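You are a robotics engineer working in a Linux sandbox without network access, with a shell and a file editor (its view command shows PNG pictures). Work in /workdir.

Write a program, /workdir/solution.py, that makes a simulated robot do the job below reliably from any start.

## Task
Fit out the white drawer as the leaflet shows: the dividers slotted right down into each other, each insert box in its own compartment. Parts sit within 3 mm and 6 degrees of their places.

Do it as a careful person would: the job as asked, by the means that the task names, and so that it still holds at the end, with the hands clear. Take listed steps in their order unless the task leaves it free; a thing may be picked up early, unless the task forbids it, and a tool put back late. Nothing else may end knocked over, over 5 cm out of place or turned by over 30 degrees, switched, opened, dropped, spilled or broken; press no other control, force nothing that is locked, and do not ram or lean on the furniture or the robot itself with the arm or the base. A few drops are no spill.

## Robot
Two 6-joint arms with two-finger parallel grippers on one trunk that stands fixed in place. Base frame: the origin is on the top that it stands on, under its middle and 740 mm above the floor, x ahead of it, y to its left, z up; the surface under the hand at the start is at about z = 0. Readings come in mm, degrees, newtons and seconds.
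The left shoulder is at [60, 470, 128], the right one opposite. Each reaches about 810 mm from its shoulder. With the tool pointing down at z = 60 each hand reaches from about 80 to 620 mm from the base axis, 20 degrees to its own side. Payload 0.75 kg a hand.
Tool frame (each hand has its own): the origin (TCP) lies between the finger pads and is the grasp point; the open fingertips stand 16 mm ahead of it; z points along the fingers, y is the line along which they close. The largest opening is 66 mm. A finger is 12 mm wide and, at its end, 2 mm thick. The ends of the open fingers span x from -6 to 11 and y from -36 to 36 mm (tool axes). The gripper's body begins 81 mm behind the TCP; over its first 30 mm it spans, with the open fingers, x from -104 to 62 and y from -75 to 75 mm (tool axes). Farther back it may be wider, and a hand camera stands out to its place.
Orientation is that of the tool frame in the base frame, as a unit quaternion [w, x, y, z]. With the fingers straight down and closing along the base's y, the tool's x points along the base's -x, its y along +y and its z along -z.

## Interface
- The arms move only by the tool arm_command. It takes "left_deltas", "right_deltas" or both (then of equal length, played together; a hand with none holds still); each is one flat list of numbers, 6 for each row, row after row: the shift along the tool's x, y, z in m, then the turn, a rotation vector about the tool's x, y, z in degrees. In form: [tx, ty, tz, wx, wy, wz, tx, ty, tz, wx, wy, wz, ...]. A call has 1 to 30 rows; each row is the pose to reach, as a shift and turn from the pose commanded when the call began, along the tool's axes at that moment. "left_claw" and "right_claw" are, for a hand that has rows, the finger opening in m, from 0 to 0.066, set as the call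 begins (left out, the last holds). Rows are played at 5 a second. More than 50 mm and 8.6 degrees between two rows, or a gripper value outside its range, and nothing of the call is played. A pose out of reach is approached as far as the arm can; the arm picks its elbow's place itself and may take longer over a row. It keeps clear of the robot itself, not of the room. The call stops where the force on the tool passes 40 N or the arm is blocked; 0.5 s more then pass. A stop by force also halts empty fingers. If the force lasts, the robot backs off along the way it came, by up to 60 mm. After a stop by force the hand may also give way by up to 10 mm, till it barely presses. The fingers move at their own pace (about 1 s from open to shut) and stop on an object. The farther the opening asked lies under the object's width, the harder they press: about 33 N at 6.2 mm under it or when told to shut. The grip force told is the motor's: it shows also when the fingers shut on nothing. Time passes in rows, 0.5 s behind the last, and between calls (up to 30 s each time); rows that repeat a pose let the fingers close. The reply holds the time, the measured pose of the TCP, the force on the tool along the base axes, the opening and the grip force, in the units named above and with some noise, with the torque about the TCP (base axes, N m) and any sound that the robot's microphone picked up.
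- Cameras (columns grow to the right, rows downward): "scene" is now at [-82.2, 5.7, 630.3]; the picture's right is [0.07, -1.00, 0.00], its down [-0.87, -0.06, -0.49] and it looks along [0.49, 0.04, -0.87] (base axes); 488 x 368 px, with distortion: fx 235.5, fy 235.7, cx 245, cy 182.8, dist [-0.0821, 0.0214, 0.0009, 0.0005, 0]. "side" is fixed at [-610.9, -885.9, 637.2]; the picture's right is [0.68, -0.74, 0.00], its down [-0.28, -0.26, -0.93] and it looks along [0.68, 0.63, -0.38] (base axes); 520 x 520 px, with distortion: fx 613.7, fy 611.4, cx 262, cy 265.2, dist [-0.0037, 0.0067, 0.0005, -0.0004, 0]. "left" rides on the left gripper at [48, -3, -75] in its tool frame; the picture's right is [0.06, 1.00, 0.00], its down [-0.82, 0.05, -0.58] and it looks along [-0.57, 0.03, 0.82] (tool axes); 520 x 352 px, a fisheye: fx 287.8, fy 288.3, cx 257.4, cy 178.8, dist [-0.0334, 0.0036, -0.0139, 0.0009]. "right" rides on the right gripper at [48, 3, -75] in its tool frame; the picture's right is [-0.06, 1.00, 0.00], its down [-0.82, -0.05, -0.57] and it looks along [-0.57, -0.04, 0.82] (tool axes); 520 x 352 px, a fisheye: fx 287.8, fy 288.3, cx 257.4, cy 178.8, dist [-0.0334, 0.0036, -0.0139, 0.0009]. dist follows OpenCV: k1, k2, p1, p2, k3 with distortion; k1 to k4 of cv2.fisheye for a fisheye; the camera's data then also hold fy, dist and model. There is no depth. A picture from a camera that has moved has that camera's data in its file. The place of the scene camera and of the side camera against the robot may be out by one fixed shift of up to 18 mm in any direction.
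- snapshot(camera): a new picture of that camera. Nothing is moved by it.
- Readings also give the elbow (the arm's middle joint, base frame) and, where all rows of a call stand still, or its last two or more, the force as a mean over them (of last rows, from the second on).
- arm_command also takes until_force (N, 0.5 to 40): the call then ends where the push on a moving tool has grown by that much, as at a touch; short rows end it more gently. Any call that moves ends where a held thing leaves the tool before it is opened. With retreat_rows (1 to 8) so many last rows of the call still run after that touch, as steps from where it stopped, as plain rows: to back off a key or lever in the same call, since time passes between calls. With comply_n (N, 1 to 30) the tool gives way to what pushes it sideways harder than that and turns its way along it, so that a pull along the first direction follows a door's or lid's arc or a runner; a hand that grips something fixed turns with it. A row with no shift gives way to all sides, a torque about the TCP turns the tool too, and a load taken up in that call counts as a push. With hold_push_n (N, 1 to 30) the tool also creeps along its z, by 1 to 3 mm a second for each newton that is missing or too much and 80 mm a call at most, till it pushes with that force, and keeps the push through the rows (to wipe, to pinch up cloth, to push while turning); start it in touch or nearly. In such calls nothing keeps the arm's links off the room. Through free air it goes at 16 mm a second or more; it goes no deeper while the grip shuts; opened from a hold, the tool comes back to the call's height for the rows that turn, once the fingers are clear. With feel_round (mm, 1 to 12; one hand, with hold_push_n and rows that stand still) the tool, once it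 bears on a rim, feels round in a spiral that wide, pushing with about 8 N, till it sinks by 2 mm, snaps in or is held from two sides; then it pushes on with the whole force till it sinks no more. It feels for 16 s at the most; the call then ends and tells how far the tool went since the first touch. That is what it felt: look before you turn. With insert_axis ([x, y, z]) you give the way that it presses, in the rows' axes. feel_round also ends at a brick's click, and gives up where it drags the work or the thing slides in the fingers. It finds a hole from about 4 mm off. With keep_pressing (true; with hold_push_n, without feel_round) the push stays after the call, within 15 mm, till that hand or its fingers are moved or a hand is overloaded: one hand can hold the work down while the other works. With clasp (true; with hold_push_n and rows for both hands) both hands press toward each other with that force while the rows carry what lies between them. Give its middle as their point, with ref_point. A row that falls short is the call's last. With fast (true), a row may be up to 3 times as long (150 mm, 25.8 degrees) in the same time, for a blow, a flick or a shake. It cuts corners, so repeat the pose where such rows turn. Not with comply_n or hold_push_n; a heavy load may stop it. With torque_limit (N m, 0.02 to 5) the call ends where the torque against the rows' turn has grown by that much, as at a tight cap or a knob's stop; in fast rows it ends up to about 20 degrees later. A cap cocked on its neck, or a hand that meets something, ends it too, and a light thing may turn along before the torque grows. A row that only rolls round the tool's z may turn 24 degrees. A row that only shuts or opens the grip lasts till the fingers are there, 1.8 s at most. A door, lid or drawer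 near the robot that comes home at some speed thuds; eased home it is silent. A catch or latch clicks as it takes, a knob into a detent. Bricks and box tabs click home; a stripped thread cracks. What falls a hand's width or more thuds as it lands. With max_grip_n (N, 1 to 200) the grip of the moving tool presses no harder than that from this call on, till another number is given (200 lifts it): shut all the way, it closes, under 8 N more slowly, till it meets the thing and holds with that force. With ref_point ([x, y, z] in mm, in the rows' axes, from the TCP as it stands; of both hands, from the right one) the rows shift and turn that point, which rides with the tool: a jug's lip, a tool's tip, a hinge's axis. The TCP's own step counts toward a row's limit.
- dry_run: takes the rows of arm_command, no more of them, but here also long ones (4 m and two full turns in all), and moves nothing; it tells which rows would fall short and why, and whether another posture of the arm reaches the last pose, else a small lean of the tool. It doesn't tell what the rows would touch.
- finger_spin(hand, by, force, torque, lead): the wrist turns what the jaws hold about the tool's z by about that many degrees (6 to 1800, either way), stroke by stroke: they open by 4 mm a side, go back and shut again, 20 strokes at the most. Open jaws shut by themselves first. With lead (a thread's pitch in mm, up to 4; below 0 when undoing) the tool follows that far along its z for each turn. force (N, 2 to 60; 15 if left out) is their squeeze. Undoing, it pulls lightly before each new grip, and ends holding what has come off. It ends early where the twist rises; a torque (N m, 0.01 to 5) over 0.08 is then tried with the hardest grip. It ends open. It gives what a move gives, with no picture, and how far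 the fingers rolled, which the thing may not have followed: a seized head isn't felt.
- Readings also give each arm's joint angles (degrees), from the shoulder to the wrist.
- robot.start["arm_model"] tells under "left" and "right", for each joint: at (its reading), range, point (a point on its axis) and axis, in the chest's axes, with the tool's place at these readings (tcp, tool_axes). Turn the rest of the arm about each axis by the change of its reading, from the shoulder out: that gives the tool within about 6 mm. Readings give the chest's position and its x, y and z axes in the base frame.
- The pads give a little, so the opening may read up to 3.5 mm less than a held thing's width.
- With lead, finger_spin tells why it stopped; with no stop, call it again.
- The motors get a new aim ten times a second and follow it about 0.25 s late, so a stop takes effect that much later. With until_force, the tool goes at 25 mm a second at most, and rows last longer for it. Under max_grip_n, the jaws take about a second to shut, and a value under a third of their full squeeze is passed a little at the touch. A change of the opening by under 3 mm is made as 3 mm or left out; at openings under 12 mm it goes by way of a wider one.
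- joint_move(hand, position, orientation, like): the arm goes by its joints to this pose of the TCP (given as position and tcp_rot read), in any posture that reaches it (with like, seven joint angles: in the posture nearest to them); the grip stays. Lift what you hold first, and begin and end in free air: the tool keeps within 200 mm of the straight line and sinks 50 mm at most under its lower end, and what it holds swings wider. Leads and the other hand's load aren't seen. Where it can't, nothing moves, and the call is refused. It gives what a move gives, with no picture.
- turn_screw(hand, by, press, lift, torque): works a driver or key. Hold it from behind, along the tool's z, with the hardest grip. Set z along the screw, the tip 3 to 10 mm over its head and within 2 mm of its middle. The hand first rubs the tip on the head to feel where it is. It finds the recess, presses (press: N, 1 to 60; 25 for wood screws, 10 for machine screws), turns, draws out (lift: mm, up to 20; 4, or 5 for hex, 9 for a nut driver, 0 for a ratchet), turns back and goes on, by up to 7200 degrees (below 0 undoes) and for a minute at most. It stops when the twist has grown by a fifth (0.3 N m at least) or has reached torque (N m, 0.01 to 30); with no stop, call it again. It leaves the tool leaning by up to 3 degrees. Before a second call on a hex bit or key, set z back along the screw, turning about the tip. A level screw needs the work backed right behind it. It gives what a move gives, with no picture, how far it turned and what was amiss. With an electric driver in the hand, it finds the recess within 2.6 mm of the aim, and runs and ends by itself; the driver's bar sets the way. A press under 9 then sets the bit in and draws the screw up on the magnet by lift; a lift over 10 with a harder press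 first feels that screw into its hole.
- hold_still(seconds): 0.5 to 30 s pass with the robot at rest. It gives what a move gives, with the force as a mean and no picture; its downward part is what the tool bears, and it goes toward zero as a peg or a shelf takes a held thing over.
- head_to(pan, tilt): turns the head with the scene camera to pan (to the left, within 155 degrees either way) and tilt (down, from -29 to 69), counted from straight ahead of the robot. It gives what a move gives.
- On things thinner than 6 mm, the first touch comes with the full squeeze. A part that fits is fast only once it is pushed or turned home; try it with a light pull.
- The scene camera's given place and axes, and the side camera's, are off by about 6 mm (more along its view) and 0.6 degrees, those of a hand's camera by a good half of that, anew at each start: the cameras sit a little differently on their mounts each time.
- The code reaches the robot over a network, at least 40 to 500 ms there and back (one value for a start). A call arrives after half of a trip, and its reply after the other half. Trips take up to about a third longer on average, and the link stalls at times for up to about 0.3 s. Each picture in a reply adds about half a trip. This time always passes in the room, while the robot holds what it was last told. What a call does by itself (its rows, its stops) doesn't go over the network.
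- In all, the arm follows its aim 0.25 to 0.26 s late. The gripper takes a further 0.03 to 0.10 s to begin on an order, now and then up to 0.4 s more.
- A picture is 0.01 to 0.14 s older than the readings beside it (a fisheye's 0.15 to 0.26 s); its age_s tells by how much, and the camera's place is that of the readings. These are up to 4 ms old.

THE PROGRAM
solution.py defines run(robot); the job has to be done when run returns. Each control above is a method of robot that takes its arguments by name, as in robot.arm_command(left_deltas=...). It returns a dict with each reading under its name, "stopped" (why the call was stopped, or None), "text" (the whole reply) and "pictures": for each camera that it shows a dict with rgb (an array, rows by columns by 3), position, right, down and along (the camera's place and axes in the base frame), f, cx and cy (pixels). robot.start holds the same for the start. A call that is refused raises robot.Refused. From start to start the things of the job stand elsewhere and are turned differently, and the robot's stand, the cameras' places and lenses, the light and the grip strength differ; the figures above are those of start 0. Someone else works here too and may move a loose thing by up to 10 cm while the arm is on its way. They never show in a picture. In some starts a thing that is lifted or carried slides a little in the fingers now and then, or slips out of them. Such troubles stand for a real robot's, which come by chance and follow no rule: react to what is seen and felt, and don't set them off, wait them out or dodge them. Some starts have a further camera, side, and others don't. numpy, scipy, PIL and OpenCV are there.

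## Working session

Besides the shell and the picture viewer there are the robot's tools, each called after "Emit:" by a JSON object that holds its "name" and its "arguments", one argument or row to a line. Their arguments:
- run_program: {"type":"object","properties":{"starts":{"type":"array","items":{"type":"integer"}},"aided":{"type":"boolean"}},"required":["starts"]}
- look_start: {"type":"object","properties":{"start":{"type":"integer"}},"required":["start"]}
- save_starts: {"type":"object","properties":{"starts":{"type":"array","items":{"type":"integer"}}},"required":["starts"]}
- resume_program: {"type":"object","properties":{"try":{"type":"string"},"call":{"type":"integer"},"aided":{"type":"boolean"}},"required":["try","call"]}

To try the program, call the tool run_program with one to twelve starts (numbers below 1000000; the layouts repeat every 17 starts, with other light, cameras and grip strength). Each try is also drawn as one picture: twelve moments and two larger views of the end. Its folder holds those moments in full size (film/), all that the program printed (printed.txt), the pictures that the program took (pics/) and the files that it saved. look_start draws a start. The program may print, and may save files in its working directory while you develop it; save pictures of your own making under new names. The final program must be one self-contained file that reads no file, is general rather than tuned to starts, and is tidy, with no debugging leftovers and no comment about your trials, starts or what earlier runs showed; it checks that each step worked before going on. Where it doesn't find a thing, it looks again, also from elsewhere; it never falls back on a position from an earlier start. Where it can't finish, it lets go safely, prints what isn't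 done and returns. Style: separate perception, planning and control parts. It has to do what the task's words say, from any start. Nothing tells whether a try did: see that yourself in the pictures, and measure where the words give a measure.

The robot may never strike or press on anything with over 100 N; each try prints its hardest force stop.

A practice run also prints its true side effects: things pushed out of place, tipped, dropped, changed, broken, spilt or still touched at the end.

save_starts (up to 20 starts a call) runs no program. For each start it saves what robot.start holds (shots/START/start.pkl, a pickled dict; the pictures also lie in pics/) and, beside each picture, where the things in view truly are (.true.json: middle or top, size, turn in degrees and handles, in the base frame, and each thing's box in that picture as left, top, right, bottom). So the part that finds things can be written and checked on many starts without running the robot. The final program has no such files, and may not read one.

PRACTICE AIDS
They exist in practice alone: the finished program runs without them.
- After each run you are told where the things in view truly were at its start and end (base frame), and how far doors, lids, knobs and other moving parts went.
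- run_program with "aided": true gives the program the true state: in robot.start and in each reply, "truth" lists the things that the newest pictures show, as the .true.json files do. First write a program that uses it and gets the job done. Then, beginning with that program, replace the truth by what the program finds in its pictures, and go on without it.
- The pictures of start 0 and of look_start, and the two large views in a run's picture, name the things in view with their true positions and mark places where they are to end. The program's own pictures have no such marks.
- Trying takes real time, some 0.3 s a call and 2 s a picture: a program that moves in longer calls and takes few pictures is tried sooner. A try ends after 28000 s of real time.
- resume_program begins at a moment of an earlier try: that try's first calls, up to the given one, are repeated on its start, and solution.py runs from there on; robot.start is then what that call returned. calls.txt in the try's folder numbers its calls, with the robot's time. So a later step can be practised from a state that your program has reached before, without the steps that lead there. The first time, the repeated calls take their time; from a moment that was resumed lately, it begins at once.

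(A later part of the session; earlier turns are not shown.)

View /workdir/runs/024_start1008/film.png

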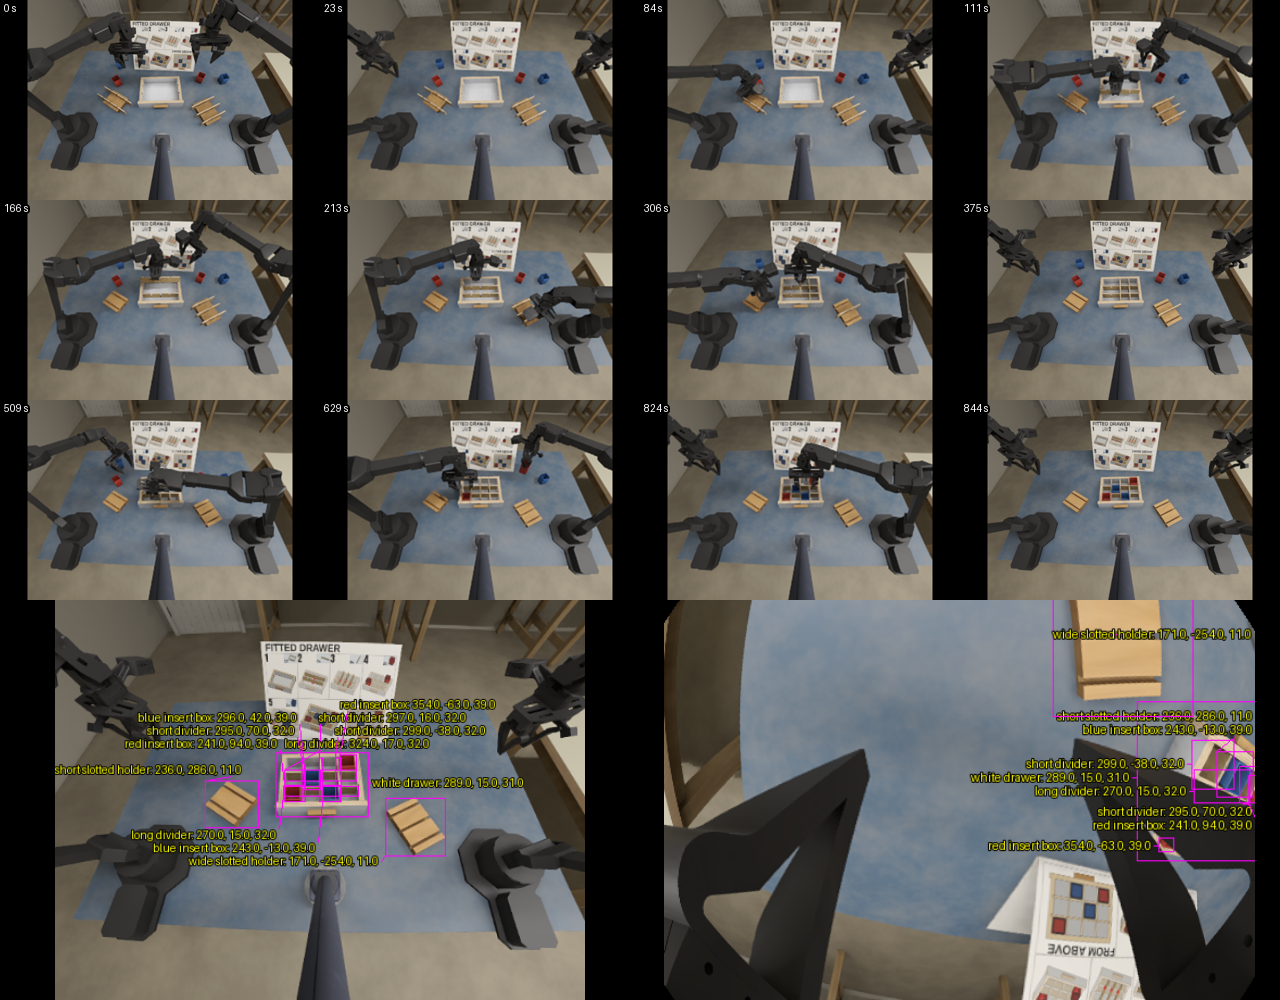

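```bash
cd /workdir && wc -l src/*.py && cat dev/b.sh dev/final.sh dev/ed.py && cat src/j*.py
```

```text
   148 src/a_geom.py
    58 src/b_picture.py
   218 src/c_shapes.py
   323 src/d_fit.py
   108 src/e_hand.py
   280 src/f_survey.py
   226 src/g_world.py
   299 src/h_plan.py
   163 src/i_arm.py
   460 src/j_job.py
  2283 total
#!/bin/bash
cd /workdir; cat src/*.py $1 dev/suffix.py > solution.py; python -c "import ast;ast.parse(open('solution.py').read())"
#!/usr/bin/env bash
cd /workdir; cat src/*.py | grep -vE '^\s*note(_fit)?\(' > ${1:-solution.py}
def sub(f,a,b):
    import glob
    f=glob.glob('/workdir/src/'+f+'*')[0] if len(f)==1 else f
    s=open(f).read(); assert s.count(a)==1,(f,a,s.count(a)); open(f,'w').write(s.replace(a,b))


# ======================================================================
# Control: the robot as a whole
# ======================================================================

class Worker:
    """Both arms and the cameras."""

    SECTORS = [(330, 0), (250, 280), (250, -280), (450, 300), (450, -300)]

    def __init__(self, robot):
        self.robot, self.world = robot, World(robot.start)
        self.arms = {name: Arm(robot, self.world, name) for name in HANDS}

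    def other(self, arm):
        return self.arms[HANDS[1 - HANDS.index(arm.name)]]

    def picture(self, camera):
        return Picture(self.robot.snapshot(camera=camera)["pictures"][camera])

    def view(self, camera):
        return self.world.view(camera, self.picture(camera))

    def look(self, cameras, focus):
        world, views = self.world, [self.view(camera) for camera in cameras]
        seen = world.track(views, focus) or "scene" not in cameras and world.track(views + [self.view("scene")], focus)
        if world.realign(views[0], focus):
            raise Trouble(f"the {focus.title} lies otherwise than it seemed")
        if not seen:
            world.miss(focus)
            raise Trouble(f"the {focus.title} is not seen where it should be")
        return views

    def park(self, arm):
        if np.abs(arm.hand.joints - parking(arm.hand)).max() > 0.15:
            arm.travel(parking(arm.hand))

    def park_both(self):
        for arm in sorted(self.arms.values(), key=lambda arm: route(self.world, arm.hand, parking(arm.hand)) is None):
            self.park(arm)

    def go(self, arm, tools, claw=None):
        """Takes an arm to the first of some tool poses, and the other arm out of the way of them all."""
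        postures = [arm.reach(tool) for tool in tools]
        busy = np.vstack([group for joints in postures for group in arm_balls(arm.hand.chain, joints, WIDEST)])
        crowded = distance_between(busy, np.vstack(self.world.balls(self.other(arm).hand))) < 50
        if crowded or route(self.world, arm.hand, postures[0]) is None:
            self.park(self.other(arm))
        arm.travel(postures[0], claw)
        return busy

    def calibrate(self, arm):
        """Finds how a hand's camera sits, from its fingers at several openings and before two backgrounds."""
        def shot(opening):
            arm.grip(opening)
            return self.picture(arm.name), arm.hand.opening

        shots = [shot(50), shot(12)]
        self.park(arm)
        shots += [shot(28), shot(WIDEST)]
        if not self.world.mount_camera(arm.hand, shots):
            raise Trouble(f"the {arm.name} camera does not show its fingers")

    def look_over(self, place, along=X):
        """The view of a place from the nearer hand's camera, or None; the hand gets its bearings from it."""
        world, arm = self.world, self.arms["left" if place[1] > 0 else "right"]
        self.park(self.other(arm))
        lookout = plan_lookout(world, arm.hand, (*place[:2], 30), along, np.vstack(world.balls(self.other(arm).hand)))
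        if lookout is None:
            return None
        arm.travel(lookout, claw=None if world.riders(arm.hand) else WIDEST)
        view = self.view(arm.name)
        landmarks = [thing for thing in world.things if thing.parent is None]
        landmarks.sort(key=lambda thing: np.linalg.norm(thing.middle[:2] - place[:2]) + 150 * (thing.kind in PARTS))
        any(world.track([view], landmark) for landmark in landmarks[:3])
        return view

    def close_views(self, places):
        """Views of the given places, each from two sides, and then of the whole table."""
        likely = itertools.product(filter(in_reach, places), (X, Y))
        for place, along in [*likely, *itertools.product(self.SECTORS, [X])]:
            view = self.look_over(place, along)
            if view:
                yield view

    def inspect(self, views):
        gone = self.world.inspect(views)
        if gone:
            raise Trouble(f"the {gone[0].title} is not seen where it should be")

    def inspect_drawer(self):
        """Looks into the drawer with each hand."""
        for side in (-1, 1):
            view = self.look_over((self.world.drawer.middle[0], side * 120))
            if view:
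                self.inspect([view])

    def seek(self, thing, overview):
        """Looks for a thing from close by. One that can't have fallen counts as unmoved unless it is seen elsewhere."""
        world, is_part = self.world, thing.kind in PARTS
        places = ([world.guess(overview, thing)] if is_part else []) + [thing.middle] * (thing in world.met)
        found = any(world.search([view, overview], thing, fallen=is_part) for view in self.close_views(places))
        if not found and not is_part and thing in world.met:
            world.admit(thing)

    def survey(self):
        """Finds all things and the plan: in the overview where it can, else from close by."""
        world = self.world
        self.park_both()
        overview = self.view("scene")
        world.take_stock(overview)
        for thing in world.wanted():
            if thing.kind not in PARTS or thing not in world.met:
                world.search([overview], thing)
        for thing in world.wanted():
            self.seek(thing, overview)
        if world.leaflet in world.things and not world.read_leaflet(overview):
            any(map(world.read_leaflet, self.close_views([apply(world.leaflet.world, PLAN_CENTRE - 60 * Y)])))
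        if world.drawer in world.missing or world.plan is None:
            raise Trouble("the drawer or the leaflet's plan is not found")

    def recover(self):
        """After a trouble: finds out what the hands still hold, and draws them out of tight places."""
        world = self.world
        for arm in sorted(self.arms.values(), key=lambda arm: len(world.riders(arm.hand))):
            hand = arm.hand
            world.belief.loosen(hand, world.JOINT_DRIFT)
            for part in world.riders(hand):
                if not Handling(self, hand, part, inverse(part.local)).pinch():
                    world.lose(part)
            if not world.riders(hand):
                arm.let_go(LET_GO_ROOM)
            for _ in range(3):
                if clearance(world, hand, hand.joints) < 20:
                    arm.glide((above if world.riders(hand) else backed)(hand.world, 30), pace=7, free=False)

    def put_down(self, seats=()):
        """Sets whatever the hands hold down on the table, handy for the given seats."""
        for hand in self.world.hands.values():
            for part in self.world.riders(hand):
                Handling(self, hand, part, inverse(part.local)).put_down(seats)


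# ======================================================================
# Control: handling and fitting one part
# ======================================================================

class Handling:
    """One hand with one part."""

    def __init__(self, worker, hand, part, grip):
        self.worker, self.world, self.arm = worker, worker.world, worker.arms[hand.name]
        self.hand, self.part, self.grip = hand, part, grip
        self.eyes = [hand.name]

    def watch(self, touched=False):
        """Sees how the part lies in the fingers."""
        self.world.shake(self.part, *((0.5, 3.0) if touched else (0.2, 0.4)))
        if touched:
            self.world.shake(self.world.drawer, 0.7, 0.3)
            self.world.belief.loosen(self.hand, self.world.JOINT_DRIFT * 0.3)
        self.worker.look(self.eyes, self.part)
        note('  at' if hasattr(self, 'seat') else '  held', *([np.array(self.heights()), offset(pose(), self.spot) * _D6] if hasattr(self, 'seat') else []), 'F', self.hand.force, 'grip', offset(self.grip @ FINGERTIPS, inverse(self.part.local) @ FINGERTIPS) * _D6)

    def pinch(self):
        """Shuts the fingers and tells whether the part is between them."""
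        self.arm.grip(0, max_grip_n=BOX_SQUEEZE if self.part.kind in BOXES else 200)
        note('  width', self.hand.opening)
        return abs(self.hand.opening + 1.5 - thickness(self.part, self.grip)) < 3

    def take(self):
        """Takes the part from where it stands, or from the other hand, into free air."""
        arm, hand, part, grip, source = self.arm, self.hand, self.part, self.grip, self.part.parent
        if source is hand:
            return self.watch()
        opening, tools = opening_for(part, grip, TAKE_ROOM), [backed(part.world @ grip, away) for away in (85, 0)]
        if isinstance(source, Hand):
            arm.travel(arm.reach(tools[0]), opening)
        else:
            self.worker.go(arm, tools, opening)
        self.worker.look(self.eyes, part)
        self.world.failed_grips.append(tools[1])        # until it has worked
        for away in (34, 0):
            for _ in range(3):
                arm.glide(backed(part.world @ grip, away), pace=5 + away / 5, free=away > 0 or not part.fallen)
                self.worker.look(self.eyes, part)
                miss = offset(backed(part.world @ grip, away) @ FINGERTIPS, hand.world @ FINGERTIPS)
                note('  approach', away, miss * _D6)
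                if np.all(np.abs(miss) < spread(np.add((2.5, 1.3, 2), away / 15), 2)):
                    break
        if not self.pinch():
            raise Trouble(f"the fingers missed the {part.title}")
        self.world.failed_grips.pop()
        part.attach(hand)
        tips = grip @ FINGERTIPS
        tips = nudge(tips, offset(tips, inverse(part.local) @ FINGERTIPS) * IN_GRIP)
        part.local = FINGERTIPS @ inverse(tips)
        self.world.belief.reset(part, spread((1, 0.3, 1), (1.5, 2, 0.5)), tips)
        if isinstance(source, Hand):
            giver = self.worker.other(arm)
            giver.let_go(TAKE_ROOM)
            giver.glide(backed(source.world, 80), pace=8, free=False)
        else:
            arm.glide(above(hand.world, 30), pace=6, free=False)
            arm.glide(above(hand.world, 65))
        return self.watch()

    def withdraw(self):
        self.arm.glide(backed(self.hand.world, 35), pace=7, free=False)
        self.arm.glide(backed(self.hand.world, 40))

    def put_down(self, seats):
        tool = plan_rest(self.world, self.hand, self.part, seats)
        note('=== REST', self.part.kind, self.hand.name)
        if tool is None:
            raise Trouble(f"there is no room to put the {self.part.title} down")
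        self.worker.go(self.arm, [above(tool, 90), tool])
        self.arm.glide(tool, pace=6, free=False)
        self.arm.let_go(WIDEST)
        self.world.lose(self.part)
        self.withdraw()


class Fitting(Handling):
    """Brings one part to its seat in the drawer."""

    def __init__(self, worker, hand, part, grip, seat):
        super().__init__(worker, hand, part, grip)
        self.seat = seat

    def run(self):
        note('=== FIT', self.part.kind, self.hand.name, 'grip', (self.grip @ FINGERTIPS)[:3, 3], 180 - tilt_of(self.grip), 'seat', self.seat[:2, 3], yaw_of(self.seat))
        self.take()
        self.bring()
        for _ in range(4):
            self.enter()
            if self.sink():
                return self.release()
            self.move(above(pose(), 62), pace=6)
            self.watch(touched=True)
        raise Trouble(f"the {self.part.title} does not go in")

    def tool(self, spot):
        """The tool pose that puts the held part at a spot, which is given from its seat."""
        return self.world.drawer.world @ self.seat @ spot @ inverse(self.part.local)

    @property
    def spot(self):
        return inverse(self.world.drawer.world @ self.seat) @ self.part.world

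    def heights(self):
        """The lowest and the highest corner of the part's foot over its seat."""
        corners = self.part.shape.corners
        z = apply(self.spot, corners[corners[:, 2] == 0])[:, 2]
        return z.min(), z.max()

    def move(self, spot, pace):
        self.arm.glide(self.tool(spot), pace, free=False)

    def bring(self):
        """Holds the part over its seat, with the other hand's camera looking on."""
        helper, drawer = self.worker.other(self.arm), self.world.drawer
        tools = [self.tool(spot) for spot in (above(pose(), 80), *self.entry()[::4], pose())]
        busy = self.worker.go(self.arm, tools + [backed(tools[-1], 80)])
        self.watch()
        self.worker.look(self.eyes, drawer)
        mouth = apply(drawer.world @ self.seat, 50 * Z)
        lookout = plan_lookout(self.world, helper.hand, mouth, drawer.world[:3, 0], busy)
        note('  lookout', lookout)
        if lookout is not None:
            helper.travel(lookout, claw=WIDEST)
            self.worker.look([helper.name], drawer)
        self.eyes = [self.hand.name, "scene" if lookout is None else helper.name]
        self.watch(touched=True)
        self.part.fallen = False

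    def line_up(self, spot, leeway):
        def miss():
            return np.linalg.norm(offset(spot, self.spot) / leeway)

        for patience in (1.6, 1.9, 2.2):
            for _ in range(3):
                if np.any(np.greater(gap(spot, self.spot), (4, 2))):
                    self.arm.glide(self.tool(spot), pace=5)
                else:
                    self.arm.inch(self.part.world, self.tool(spot) @ self.part.local, leeway)
                note('   inch', offset(spot, self.spot) * _D6, miss())
                if miss() < 1.3:
                    break
            self.watch()
            if miss() < patience:
                break
        note('  lined up', offset(spot, self.spot) * _D6, miss())

    def enter(self):
        first, *rest = self.entry()
        self.line_up(first, self.leeway())
        self.arm.trace([self.tool(spot) for spot in rest], free=False)
        self.watch(touched=True)

    def release(self):
        """Lets go, draws back and sees where the part has come to rest."""
        part = self.part
        self.arm.let_go(LET_GO_ROOM)
        part.attach(self.world.drawer)
        part.local = self.seat @ on_table(*np.clip([*self.spot[:2, 3], yaw_of(self.spot)], -0.5, 0.5))
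        self.world.belief.reset(part, spread(0.7, 0.7))
        self.withdraw()
        self.worker.inspect(self.worker.look(self.eyes, part))
        note('  RELEASED', np.array(self.heights()), offset(pose(), self.spot) * _D6)


class BoxFitting(Fitting):
    def entry(self):
        return [above(pose(), height) for height in np.linspace(60, 40, 7)]

    def leeway(self):
        return spread((1.1, 1.1, 3), (2, 2, 1.5))

    def sink(self):
        for _ in range(6):
            before, lowest = self.heights()[1], let_go_height(self.world, self.tool(pose()))
            self.move(above(pose(), before - 6 if before > 43 else max(before - 22, lowest)), pace=4)
            self.watch(touched=True)
            if not lowest + 3 < self.heights()[1] < before - 1:
                break
        if self.heights()[1] > lowest + 8:
            return False
        middle = pose(Z * BOX_HEIGHT / 2)
        for _ in range(3):
            if np.linalg.norm((self.spot @ middle)[:2, 3]) > 1.1:
                goal = self.tool(above(pose(), lowest)) @ self.part.local
                self.arm.inch(self.part.world @ middle, goal @ middle, spread((0.7, 0.7, 1.5), 2), free=False)
                self.watch()
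        return True


class DividerFitting(Fitting):
    def entry(self):
        """Leaning, the board sets its low edge on the slots' rims, slides till that catches, and stands up.

        Each key gives that edge's x, y and z, the lean, and the rows it takes to get there.
        """
        side = np.sign(apply(inverse(self.world.drawer.world @ self.seat), self.hand.chain.shoulder)[1])
        if self.part.kind == "long":
            keys = [(0, 0, 56, 12, 0), (0, 0, 45, 12, 6), (0, 5, 43, 12, 6), (0, 3.5, 40, 0, 8)]
        else:
            keys = [(-2, 0, 58, 12, 0), (-2, 0, 48, 12, 5), (1.5, 0, 46, 12, 4), (0, 0, 41, 12, 4), (0, 5.5, 39, 12, 6),
                    (0, 3.5, 37, 0, 8)]
        front = -np.sign(self.seat[1, 0])
        path = [keys[0]] + [key for a, b in zip(keys, keys[1:]) for key in np.linspace(a, b, b[-1] + 1)[1:]]
        return [pose((front * x, side * y, z)) @ turn(X, -side * lean) @ pose(-side * Y * BOARD / 2)
                for x, y, z, lean, _ in path]

    def leeway(self):
        return spread((0.7, 0.9, 2), (2, 1.2, 0.3 if self.part.kind == "long" else 0.8))

    def sink(self):
        """Lowers the board past each height at which it may catch: rims, the other boards' edges, the floor."""
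        gates = (49, 0) if self.part.kind == "long" else (53, 49, 45, 22.5, 0)
        stalls, lead = 0, np.zeros(2)
        for _ in range(14):
            (low, high), level = self.heights(), self.spot[2, 3]
            if max(level, high - 1) < 1.5 + 0.7 * min(stalls, 2):
                return True
            if stalls > 3 or high > 44 and high - low > 9:
                break
            gate = max(gate for gate in gates if gate < high + 1)
            if stalls:
                lead = np.clip(lead * (stalls > 1) - self.spot[:2, 3], -3.5, 3.5)
                note('  wiggle', stalls)
                self.sway(high + 1.5, level - 5 - stalls / 2, 1.2 + 0.4 * stalls, lead)
            else:
                self.move(above(pose(), max(level - 22, min(gate, level) - 5)), pace=3)
            self.watch(touched=True)
            stalls = stalls + 1 if self.heights()[1] > high - 1.5 or abs(self.heights()[1] - gate) < 1 else 0
        return False

    def sway(self, top, bottom, size, lead):
        """Goes down from side to side. The soft arm strays as it presses, so it is led the other way."""
        spots = []
        for t in np.linspace(0, 1, 27)[1:]:
            x, y, yaw = size * np.sin(np.pi * t * np.array([6, 8, 3])) * (1, 0.8, 0.3) + np.append(lead * t, 0)
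            spots.append(on_table(x, y, yaw, top + (bottom - top) * t))
        self.arm.trace([self.tool(spot) for spot in spots], free=False)


# ======================================================================
# The job
# ======================================================================

def fit_next(worker, kind, parts, seats):
    """Fits one of the parts of a step; one that is in a hand, or in the way, goes first."""
    world = worker.world
    held = [part for part in world.things if part not in world.standing()]
    if not set(held) <= set(parts):
        worker.put_down()
        raise Trouble("an earlier step has come undone")
    if len(parts) < len(seats):
        raise Trouble(f"a {title_of(kind)} is not found")
    parts = held or [part for part in parts if obstructs(world, part)] or parts
    transfer = plan_transfer(world, parts, seats)
    if transfer is None:
        handover = plan_handover(world, parts, seats)
        if handover is None:
            for _, hand, grip in holds(world, parts[0], ROLLS)[:1]:
                Handling(worker, hand, parts[0], grip).take()
            worker.put_down(seats)
            world.miss(parts[0])
            raise Trouble(f"a {title_of(kind)} could not be fitted from where it lay")
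        (giver, hold, meeting), transfer = handover
        note('=== HANDOVER', kind, giver.name, (hold @ FINGERTIPS)[:3, 3], hold[:3, 2])
        giving = Handling(worker, giver, transfer[1], hold)
        giving.take()
        worker.go(giving.arm, [meeting @ inverse(giving.part.local)])
        giving.watch()
    (BoxFitting if kind in BOXES else DividerFitting)(worker, *transfer).run()


def work(worker):
    """Goes through the leaflet's steps, from wherever the job stands."""
    world = worker.world
    for arm in worker.arms.values():
        if arm.name not in world.cameras:
            worker.calibrate(arm)
    worker.survey()
    worker.inspect_drawer()
    for _ in range(len(world.of_kind(*PARTS)) + 2):
        if work_left(world):
            fit_next(worker, *work_left(world)[0])
    worker.inspect_drawer()
    worker.survey()
    if work_left(world):
        raise Trouble("not every part sits right down")


def attempt(*steps):
    """Runs steps in turn and tells whether they all worked."""
    try:
        for step in steps:
            step()
    except (Trouble, np.linalg.LinAlgError) as trouble:
        note('TROUBLE', trouble)
        print("Trouble:", trouble)
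        return False
    return True


def run(robot):
    worker = Worker(robot)
    world = worker.world
    if attempt(lambda: work(worker)) or any(attempt(worker.recover, lambda: work(worker)) for _ in range(10)):
        print("The drawer is fitted out.")
        return
    any(attempt(worker.recover, worker.put_down, worker.park_both) for _ in range(3))
    if world.drawer in world.missing or world.plan is None:
        print("Not done: the drawer or the leaflet's plan was not found.")
    else:
        print("Not done:", ", ".join(f"{len(seats)} x {title_of(kind)}" for kind, _, seats in work_left(world)))
```

```bash
cd /workdir && cat src/i*.py src/g*.py
```

```text
# ======================================================================
# Control: moving the arms
# ======================================================================

BOX_SQUEEZE = 16        # N


class Trouble(Exception):
    """A step did not work."""


class Play:
    """Learns how far the motors stay from their aims.

    Its unknowns: how the pose that the robot holds as commanded differs from ours (6), each joint's bias (6) and
    friction (6), and what the arm's weight adds to the shoulder's bias and friction (2).
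    """

    JITTER = np.radians([0.11, 0.15, 0.24, 0.15, 0.22, 0.18])

    def __init__(self, hand):
        self.hand = hand
        self.state = np.radians(np.r_[np.zeros(6), 0, 0, 0.1, 0, 0, 0, 0.28, 0.27, 0.37, 0.13, 0.07, 0.27, 1.7, 0.6])
        self.covariance = np.diag(np.radians(np.r_[np.zeros(6), np.full(6, 0.2), np.full(6, 0.05), 0.2, 0.05]) ** 2)
        self.lose_track()

    def lose_track(self):
        """The commanded pose is no longer known, only that it is near the tool's."""
        self.anchor, self.state[:6] = self.hand.world[:3, 3], 0
        self.covariance[:6] = self.covariance[:, :6] = 0
        self.covariance[:6, :6] = np.diag(spread((3, 3, 7), 0.8) ** 2)

    def _terms(self, joints, directions):
        _, points, axes = self.hand.chain.frames(joints)
        shifted = np.linalg.inv(np.hstack([np.cross(axes, self.anchor - points), axes]).T)
        weight = np.eye(6)[1] * (np.linalg.norm((points[2:4] - points[1])[:, :2], axis=1) @ (0.00083, 0.00129))
        return np.c_[shifted, np.eye(6), -np.diag(directions), weight, -weight * directions]

    def lag(self, joints, directions):
        return self._terms(joints, directions) @ self.state

    def variance(self, joints, directions):
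        terms = self._terms(joints, directions)
        return terms @ self.covariance @ terms.T + np.diag(self.JITTER ** 2)

    def drift(self, travel):
        self.covariance[6:12, 6:12] += np.diag((self.JITTER * (0.08 + min(travel, 0.3))) ** 2)

    def learn(self, joints, directions, lag):
        moved = directions != 0
        terms = self._terms(joints, directions)[moved]
        gain = np.linalg.solve(self.variance(joints, directions)[np.ix_(moved, moved)], terms @ self.covariance).T
        self.state = self.state + gain @ (lag[moved] - terms @ self.state)
        self.covariance = self.covariance - gain @ terms @ self.covariance


class Arm:
    """Drives one arm so that its hand truly gets to the wanted postures."""

    ROWS = 28         # in one call

    def __init__(self, robot, world, name):
        self.robot, self.world, self.name, self.hand = robot, world, name, world.hands[name]
        self.aim, self.play = self.hand.motors, Play(self.hand)

    def send(self, aims, claw=None, **options):
        """Plays one row for each set of joint aims."""
        chain = self.hand.chain
        for first in range(0, len(aims), self.ROWS):
            batch = aims[first:first + self.ROWS]
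            rows = np.array([offset(chain.forward(self.aim), chain.forward(aim)) for aim in batch])
            options[self.name + "_deltas"] = np.c_[rows[:, :3] / 1000, np.degrees(rows[:, 3:])].ravel().tolist()
            if claw is not None:
                options[self.name + "_claw"] = claw / 1000
            try:
                reply = self.robot.arm_command(**options)
            except self.robot.Refused as refusal:
                raise self.halted(f"a move was refused: {refusal}") from refusal
            self.world.read(reply)
            self.aim = batch[-1]
            if reply["stopped"] or "out of reach" in reply["text"]:
                raise self.halted(reply["stopped"] or f"the {self.name} arm fell short")

    def halted(self, reason):
        """Starts afresh from where the arm has stopped, and returns the trouble."""
        self.play.lose_track()
        self.aim = self.hand.motors - self.play.lag(self.hand.motors, np.zeros(6))
        return Trouble(reason)

    def follow(self, postures, free=True, claw=None):
        """Goes through postures, one a row, leading each joint by its lag. In `free` air the lags are learnt."""
        motors = np.vstack([self.hand.motors, np.array(postures) - self.hand.error])
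        aims, mark, directions = [], motors[0], np.zeros(6)
        for row in motors[1:]:
            moves = np.abs(row - mark) > np.radians(0.02)
            mark, directions = np.where(moves, row, mark), np.where(moves, np.sign(row - mark), directions)
            aims.append(row - self.play.lag(row, directions))
        self.play.drift(np.linalg.norm(motors[-1] - motors[0]))
        self.send(aims + aims[-1:] * 2, claw)
        if free:
            self.play.learn(self.hand.motors, directions, self.hand.motors - self.aim)

    def travel(self, goal, claw=None):
        """Goes to a posture on a route clear of everything."""
        stops = route(self.world, self.hand, goal)
        if stops is None:
            raise Trouble(f"the {self.name} arm finds no clear way")
        postures = [self.hand.joints]
        for stop in stops:
            start = postures[-1]
            poses = [self.hand.chain.forward(q) for q in np.linspace(start, stop, 9)]
            rows = int(8 * (np.max(list(map(gap, poses, poses[1:])), 0) / (28, 5.2)).max()) + 3
            postures += [start + (stop - start) * t * t * (3 - 2 * t) for t in np.linspace(0, 1, rows + 1)[1:]]
        self.follow(postures[1:], claw=claw)

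    def reach(self, tool):
        joints = posture_near(self.hand, tool)
        if joints is None:
            raise Trouble(f"a place is out of the {self.name} arm's reach")
        return joints

    def trace(self, tools, free=True):
        """Goes through tool poses, one a row."""
        self.follow([self.reach(tool) for tool in tools], free)

    def glide(self, tool, pace=12.0, free=True):
        """Goes straight to a tool pose, by `pace` mm a row."""
        start = self.hand.world
        rows = int(max(np.divide(gap(start, tool), (pace, pace / 3)))) + 2
        self.trace([nudge(start, offset(start, tool) * t) for t in np.linspace(0, 1, rows + 1)[1:]], free)

    def inch(self, point, goal, leeway, free=True):
        """A small move of a pose that rides on the hand toward a goal, given the leeway along each of its axes.

        Every joint that moves brings its own scatter, so only those are used that gain more than they spoil.
        """
        rider = inverse(self.hand.world) @ point
        J = np.array([offset(point, nudge(self.hand.world, column * 1e-4) @ rider) for column in self.hand.basis().T])
        J, miss = J.T / 1e-4 / leeway[:, None], offset(point, goal) / leeway
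        scatter = np.diag(self.play.variance(self.hand.motors, np.zeros(6))) * (J ** 2).sum(0)

        def tried(used):
            step = np.linalg.solve((J * used).T @ (J * used) + np.eye(6) / np.radians(6) ** 2, (J * used).T @ miss)
            return ((miss - J @ step) ** 2).sum() + scatter @ used, step

        _, step = min(map(tried, list(itertools.product((0, 1), repeat=6))[1:]), key=lambda option: option[0])
        self.follow([self.hand.joints + step * t for t in (0.5, 1.0)], free)

    def grip(self, opening, **options):
        self.send([self.aim] * 5, opening, **options)

    def let_go(self, room):
        """Opens by so much. Hemmed-in fingers would lift what they press on, so they ease off and rise first."""
        before = self.hand.opening
        for _ in range(4):
            self.grip(min(before + room, WIDEST), max_grip_n=200)
            if self.hand.opening > min(before + room, WIDEST) - 2:
                return
            self.grip(max(before - 4, 0), max_grip_n=BOX_SQUEEZE)
            self.glide(above(self.hand.world, 6), pace=3, free=False)
        raise Trouble(f"the {self.name} hand's fingers do not open")


# ======================================================================
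# Perception: the picture of the world that the program keeps
# ======================================================================

IN_GRIP = np.array([1, 0.06, 1, 0.03, 1, 0.02])      # what may vary of a part between the fingers, in the tool's axes


class World:
    """The hands, the cameras and the things, with what is known of their places."""

    JOINT_DOUBT = np.radians([0.8, 0.8, 1.2, 3.0, 3.0, 3.0])
    JOINT_DRIFT = np.radians([0.25, 0.45, 0.45, 0.65, 0.65, 0.5])       # over a radian of travel
    SEEN, CLEARLY_SEEN = 0.55, 0.82       # shares of a thing's edges that have to be found
    MOVED = 150.0       # how far from its last place a standing thing is looked for

    def __init__(self, start):
        self.belief, self.things, self.hands, self.cameras = Belief(), [], {}, {}
        for name in HANDS:
            hand = self.hands[name] = Hand(name, Chain(start["arm_model"][name], np.round(start["chest position"])))
            hand.read(start)
            self.belief.reset(hand, self.JOINT_DOUBT)
        self.drawer, self.leaflet = Frame(pose(), kind="drawer"), Frame(pose(), kind="leaflet")
        self.missing, self.plan = [self.drawer, self.leaflet], None
        self.met, self.missed, self.failed_grips = set(), set(), []
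        for kind, slots in HOLDER_SLOTS.items():
            holder = Frame(pose(), kind=kind + " holder")
            self.missing += [holder] + [Frame(pose((0, y, HOLDER_FLOOR)), holder, kind) for y in slots]
        self.missing += [Frame(pose(), kind=kind) for kind in BOXES * 2]
        for thing in self.missing:
            self.belief.reset(thing, spread((1, 0.4, 0.05), (1, 0.05, 0.3)))

    def read(self, reply):
        for hand in self.hands.values():
            before = hand.motors
            hand.read(reply)
            travel = np.linalg.norm(hand.motors - before)
            self.belief.loosen(hand, self.JOINT_DRIFT * (0.03 + min(travel, 1.0)))

    def of_kind(self, *kinds):
        return [thing for thing in self.things if thing.kind in kinds]

    def riders(self, frame):
        return [thing for thing in self.things if thing.rides_on(frame)]

    def standing(self):
        return [thing for thing in self.things if not isinstance(thing.parent, Hand)]

    def balls(self, hand):
        return arm_balls(hand.chain, hand.joints, hand.opening)

    def mount_camera(self, hand, shots):
        """Places a hand's camera from (picture, opening) pairs, the last of them taken just now."""
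        given = inverse(hand.chain.forward(hand.motors)) @ shots[-1][0].given
        mount, support = fit_mount(given, shots)
        note('mount', support)
        if support > 0.4:
            self.cameras[hand.name] = Frame(mount, hand)
        return hand.name in self.cameras

    def view(self, name, picture):
        if name not in self.cameras:
            self.cameras[name] = Frame(picture.given)
            self.belief.reset(self.cameras[name], spread(10, 0.6))
        view = View(picture, self.cameras[name])
        for hand in self.hands.values():
            own = hand.name == name
            view.hidden |= finger_mask(view, hand.world, hand.opening) if own else ball_mask(view, self.balls(hand))
        return view

    def blur(self, view, thing):
        """How many pixels a thing may be off in a view (one standard deviation)."""
        points = np.repeat(apply(thing.world, thing.shape.corners), 2, 0)
        _, _, gain = view.across(points, np.tile(view.camera.world[:3, :2].T, (8, 1)), thing.shape.grain)
        frames = [frame for frame in self.belief.frames if thing.rides_on(frame) or view.camera.rides_on(frame)]
        J = np.hstack([view.slopes(frame, points, gain, [thing] * len(points)) for frame in frames])
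        return np.sqrt(np.quantile(((J @ self.belief.doubt(*frames)) * J).sum(1), 0.75))

    def shake(self, thing, shift, degrees):
        """Allows for a thing having shifted and turned in the ways that its footing, or the grip, leaves open."""
        if isinstance(thing.parent, Hand):
            self.belief.loosen(thing, spread(shift, degrees) * IN_GRIP, inverse(thing.local) @ backed(FINGERTIPS, 5))
        else:
            stands = thing.parent is None and not thing.fallen
            self.belief.loosen(thing, spread(shift, degrees) * (STANDING if stands else 1))

    def track(self, views, focus):
        """Refines everything from new views, searching ever more widely for `focus`. Tells whether it is there."""
        tracked = [focus] + [thing for thing in self.standing() if thing not in (focus, self.leaflet)]
        for thing in tracked:
            if thing.parent is None:
                self.shake(thing, 0.15, 0.08)
        start, results = self.belief.save(), []
        for surprise in (0, 1, 3):
            self.belief.restore(start)
            for thing in filter(focus.rides_on, self.things):
                loose = thing.kind in PARTS and thing.parent not in self.things
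                self.shake(thing, *np.multiply(surprise, (4, 4) if loose else (1.5, 0.8)))
            for hand in self.hands.values():
                self.belief.loosen(hand, self.JOINT_DRIFT * surprise / 2)
            blur = max(self.blur(view, focus) for view in views)
            if blur > 7 or surprise > 1:
                fit = self.belief.fit(views, self.things, tracked, (14, 10, 4, 3), slide=44 + 8 * surprise)
            else:
                fit = self.belief.fit(views, self.things, tracked, (14, 7, 3, 3) if blur > 2 else (7, 3, 3))
            note_fit(fit, focus, blur)
            if fit.support(focus) > self.SEEN + 0.04 * surprise:
                results.append((fit.support(focus) + fit.support() - 0.05 * surprise, self.belief.save()))
            if min(fit.support(focus), fit.support()) > self.CLEARLY_SEEN:
                break
        self.belief.restore(max(results, key=lambda result: result[0])[1] if results else start)
        return bool(results)

    def realign(self, view, part):
        """Sets a fallen divider right by its slots, and tells whether that was needed."""
        move = misplaced_slots(view, self.things, part) if part.fallen and part.kind in DIVIDERS else None
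        if move is not None:
            part.local = part.local @ move
            self.belief.reset(part, spread(2, 2))
            self.track([view], part)
        return move is not None

    def lose(self, thing):
        lost = self.riders(thing)
        self.missing += lost
        self.things = [other for other in self.things if other not in lost]
        thing.attach(None)

    def admit(self, thing):
        self.things += [other for other in self.missing if other.rides_on(thing)]
        self.missing = [other for other in self.missing if other not in self.things]
        self.met.update(self.things)

    def miss(self, thing):
        """Gives up a standing thing that is not seen. Of a divider in its holder, the holder is doubted first."""
        if thing in self.standing():
            in_holder = thing.parent in self.of_kind(thing.kind + " holder")
            self.lose(thing.parent if in_holder and thing not in self.missed else thing)
            self.missed.add(thing)

    def take_stock(self, view):
        """Counts as missing whatever stood on the table and is no longer where it was."""
        loose = [thing for thing in self.things if thing.parent is None]
        for thing in loose:
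            self.shake(thing, 1.0, 0.4)
        if loose:
            fit = self.belief.fit([view], self.things, self.of_kind(*TURNS, *DIVIDERS), (5, 3, 3))
            note('stock', *['%s %.2f' % (thing.kind, fit.support(thing)) for thing in self.things])
            for thing in loose:
                if fit.support(*self.riders(thing)) < (self.SEEN if thing.kind in PARTS else self.CLEARLY_SEEN):
                    self.lose(thing)

    def inspect(self, views):
        """Counts as missing, and returns, what close views of the drawer should show and don't."""
        parts = [thing for thing in self.things if thing.parent is self.drawer]
        for part in parts:
            self.shake(part, 0.5, 0.4)
        fit = self.belief.fit(views, self.things, [self.drawer] + parts, (7, 3, 3))
        note('inspect', fit.support(self.drawer), *['%s %.2f/%d z%.1f' % (p.kind[0], fit.support(p), fit.in_view(p).sum(), p.local[2, 3] - FLOOR) for p in parts])
        usual = fit.support(self.drawer)
        faint = [self.drawer] if usual < self.SEEN else [part for part in parts if fit.support(part) < usual - 0.45]
        gone = [thing for thing in faint if fit.in_view(thing).sum() > 5]
        for thing in gone:
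            self.lose(thing)
        return gone

    def wanted(self):
        """The missing things, the parts last, but for those that ride on another."""
        return sorted((thing for thing in self.missing if thing.parent is None), key=lambda thing: thing.kind in PARTS)

    def seats(self, kind):
        """Where the parts of a kind belong, in the drawer's frame."""
        if kind in BOXES:
            return [pose((x, y, FLOOR)) for x, y in self.plan[kind]]
        if kind == "long":
            return [pose((0, y, FLOOR)) for y in LONG_AT]
        return [on_table(x, 0, 90, FLOOR) for x in SHORT_AT]

    def nests(self, part):
        """The free slots and seats that a part may have dropped into."""
        nests = [holder.world @ pose((0, y, HOLDER_FLOOR))
                 for holder in self.of_kind(part.kind + " holder") for y in HOLDER_SLOTS[part.kind]]
        if self.plan and self.drawer in self.things:
            nests += [self.drawer.world @ seat for seat in self.seats(part.kind)]
        return [nest for nest in nests if all(gap(nest, other.world)[0] > 15 for other in self.of_kind(part.kind))]

    def guess(self, view, part):
        """Where a view suggests that a missing part is."""
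        return apply(Traces([view], self.things, part.kind).poses()[0], part.shape.extent.mean(0))

    def search(self, views, thing, fallen=False):
        """Looks for a missing thing, with what rides on it, and tells whether it is found."""
        if thing is self.leaflet:
            found = find_leaflet(self.belief, views[0], thing)
        elif fallen:
            found = find_fallen(self.belief, views, self.things, thing, self.nests(thing))
        else:
            group = [thing] + [other for other in self.missing if other.parent is thing]
            found = find_standing(self.belief, views, self.things, group, self.MOVED if thing in self.met else np.inf)
        if found:
            self.belief.restore(found)
            self.admit(thing)
            if thing is self.leaflet:
                thing.attach(self.cameras["scene"])       # it shares that camera's corrections
            if fallen:
                self._settle(views[0], thing)
            note('! found' if fallen else 'found', thing.kind, thing.middle, yaw_of(thing.world), tilt_of(thing.world))
        return bool(found)

    def _settle(self, view, part):
        """Works out how, and in what, a part that has been found again rests."""
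        part.local = above(part.local, max(0, -apply(part.local, part.shape.corners)[:, 2].min()))
        part.fallen = tilt_of(part.local) > 10
        self.realign(view, part)
        hosts = [thing for thing in self.of_kind("drawer", part.kind + " holder") if thing.contains(part.local[:3, 3])]
        part.attach(hosts[0] if hosts and not part.fallen else None)
        self.belief.reset(part, spread(2, 2))

    def read_leaflet(self, view):
        """Reads the plan, unless that is known; tells whether it is now."""
        if self.plan is None:
            self.lose(self.leaflet)
            if self.search([view], self.leaflet):
                self.plan = read_plan(view, self.things, self.leaflet)
        return self.plan is not None
```

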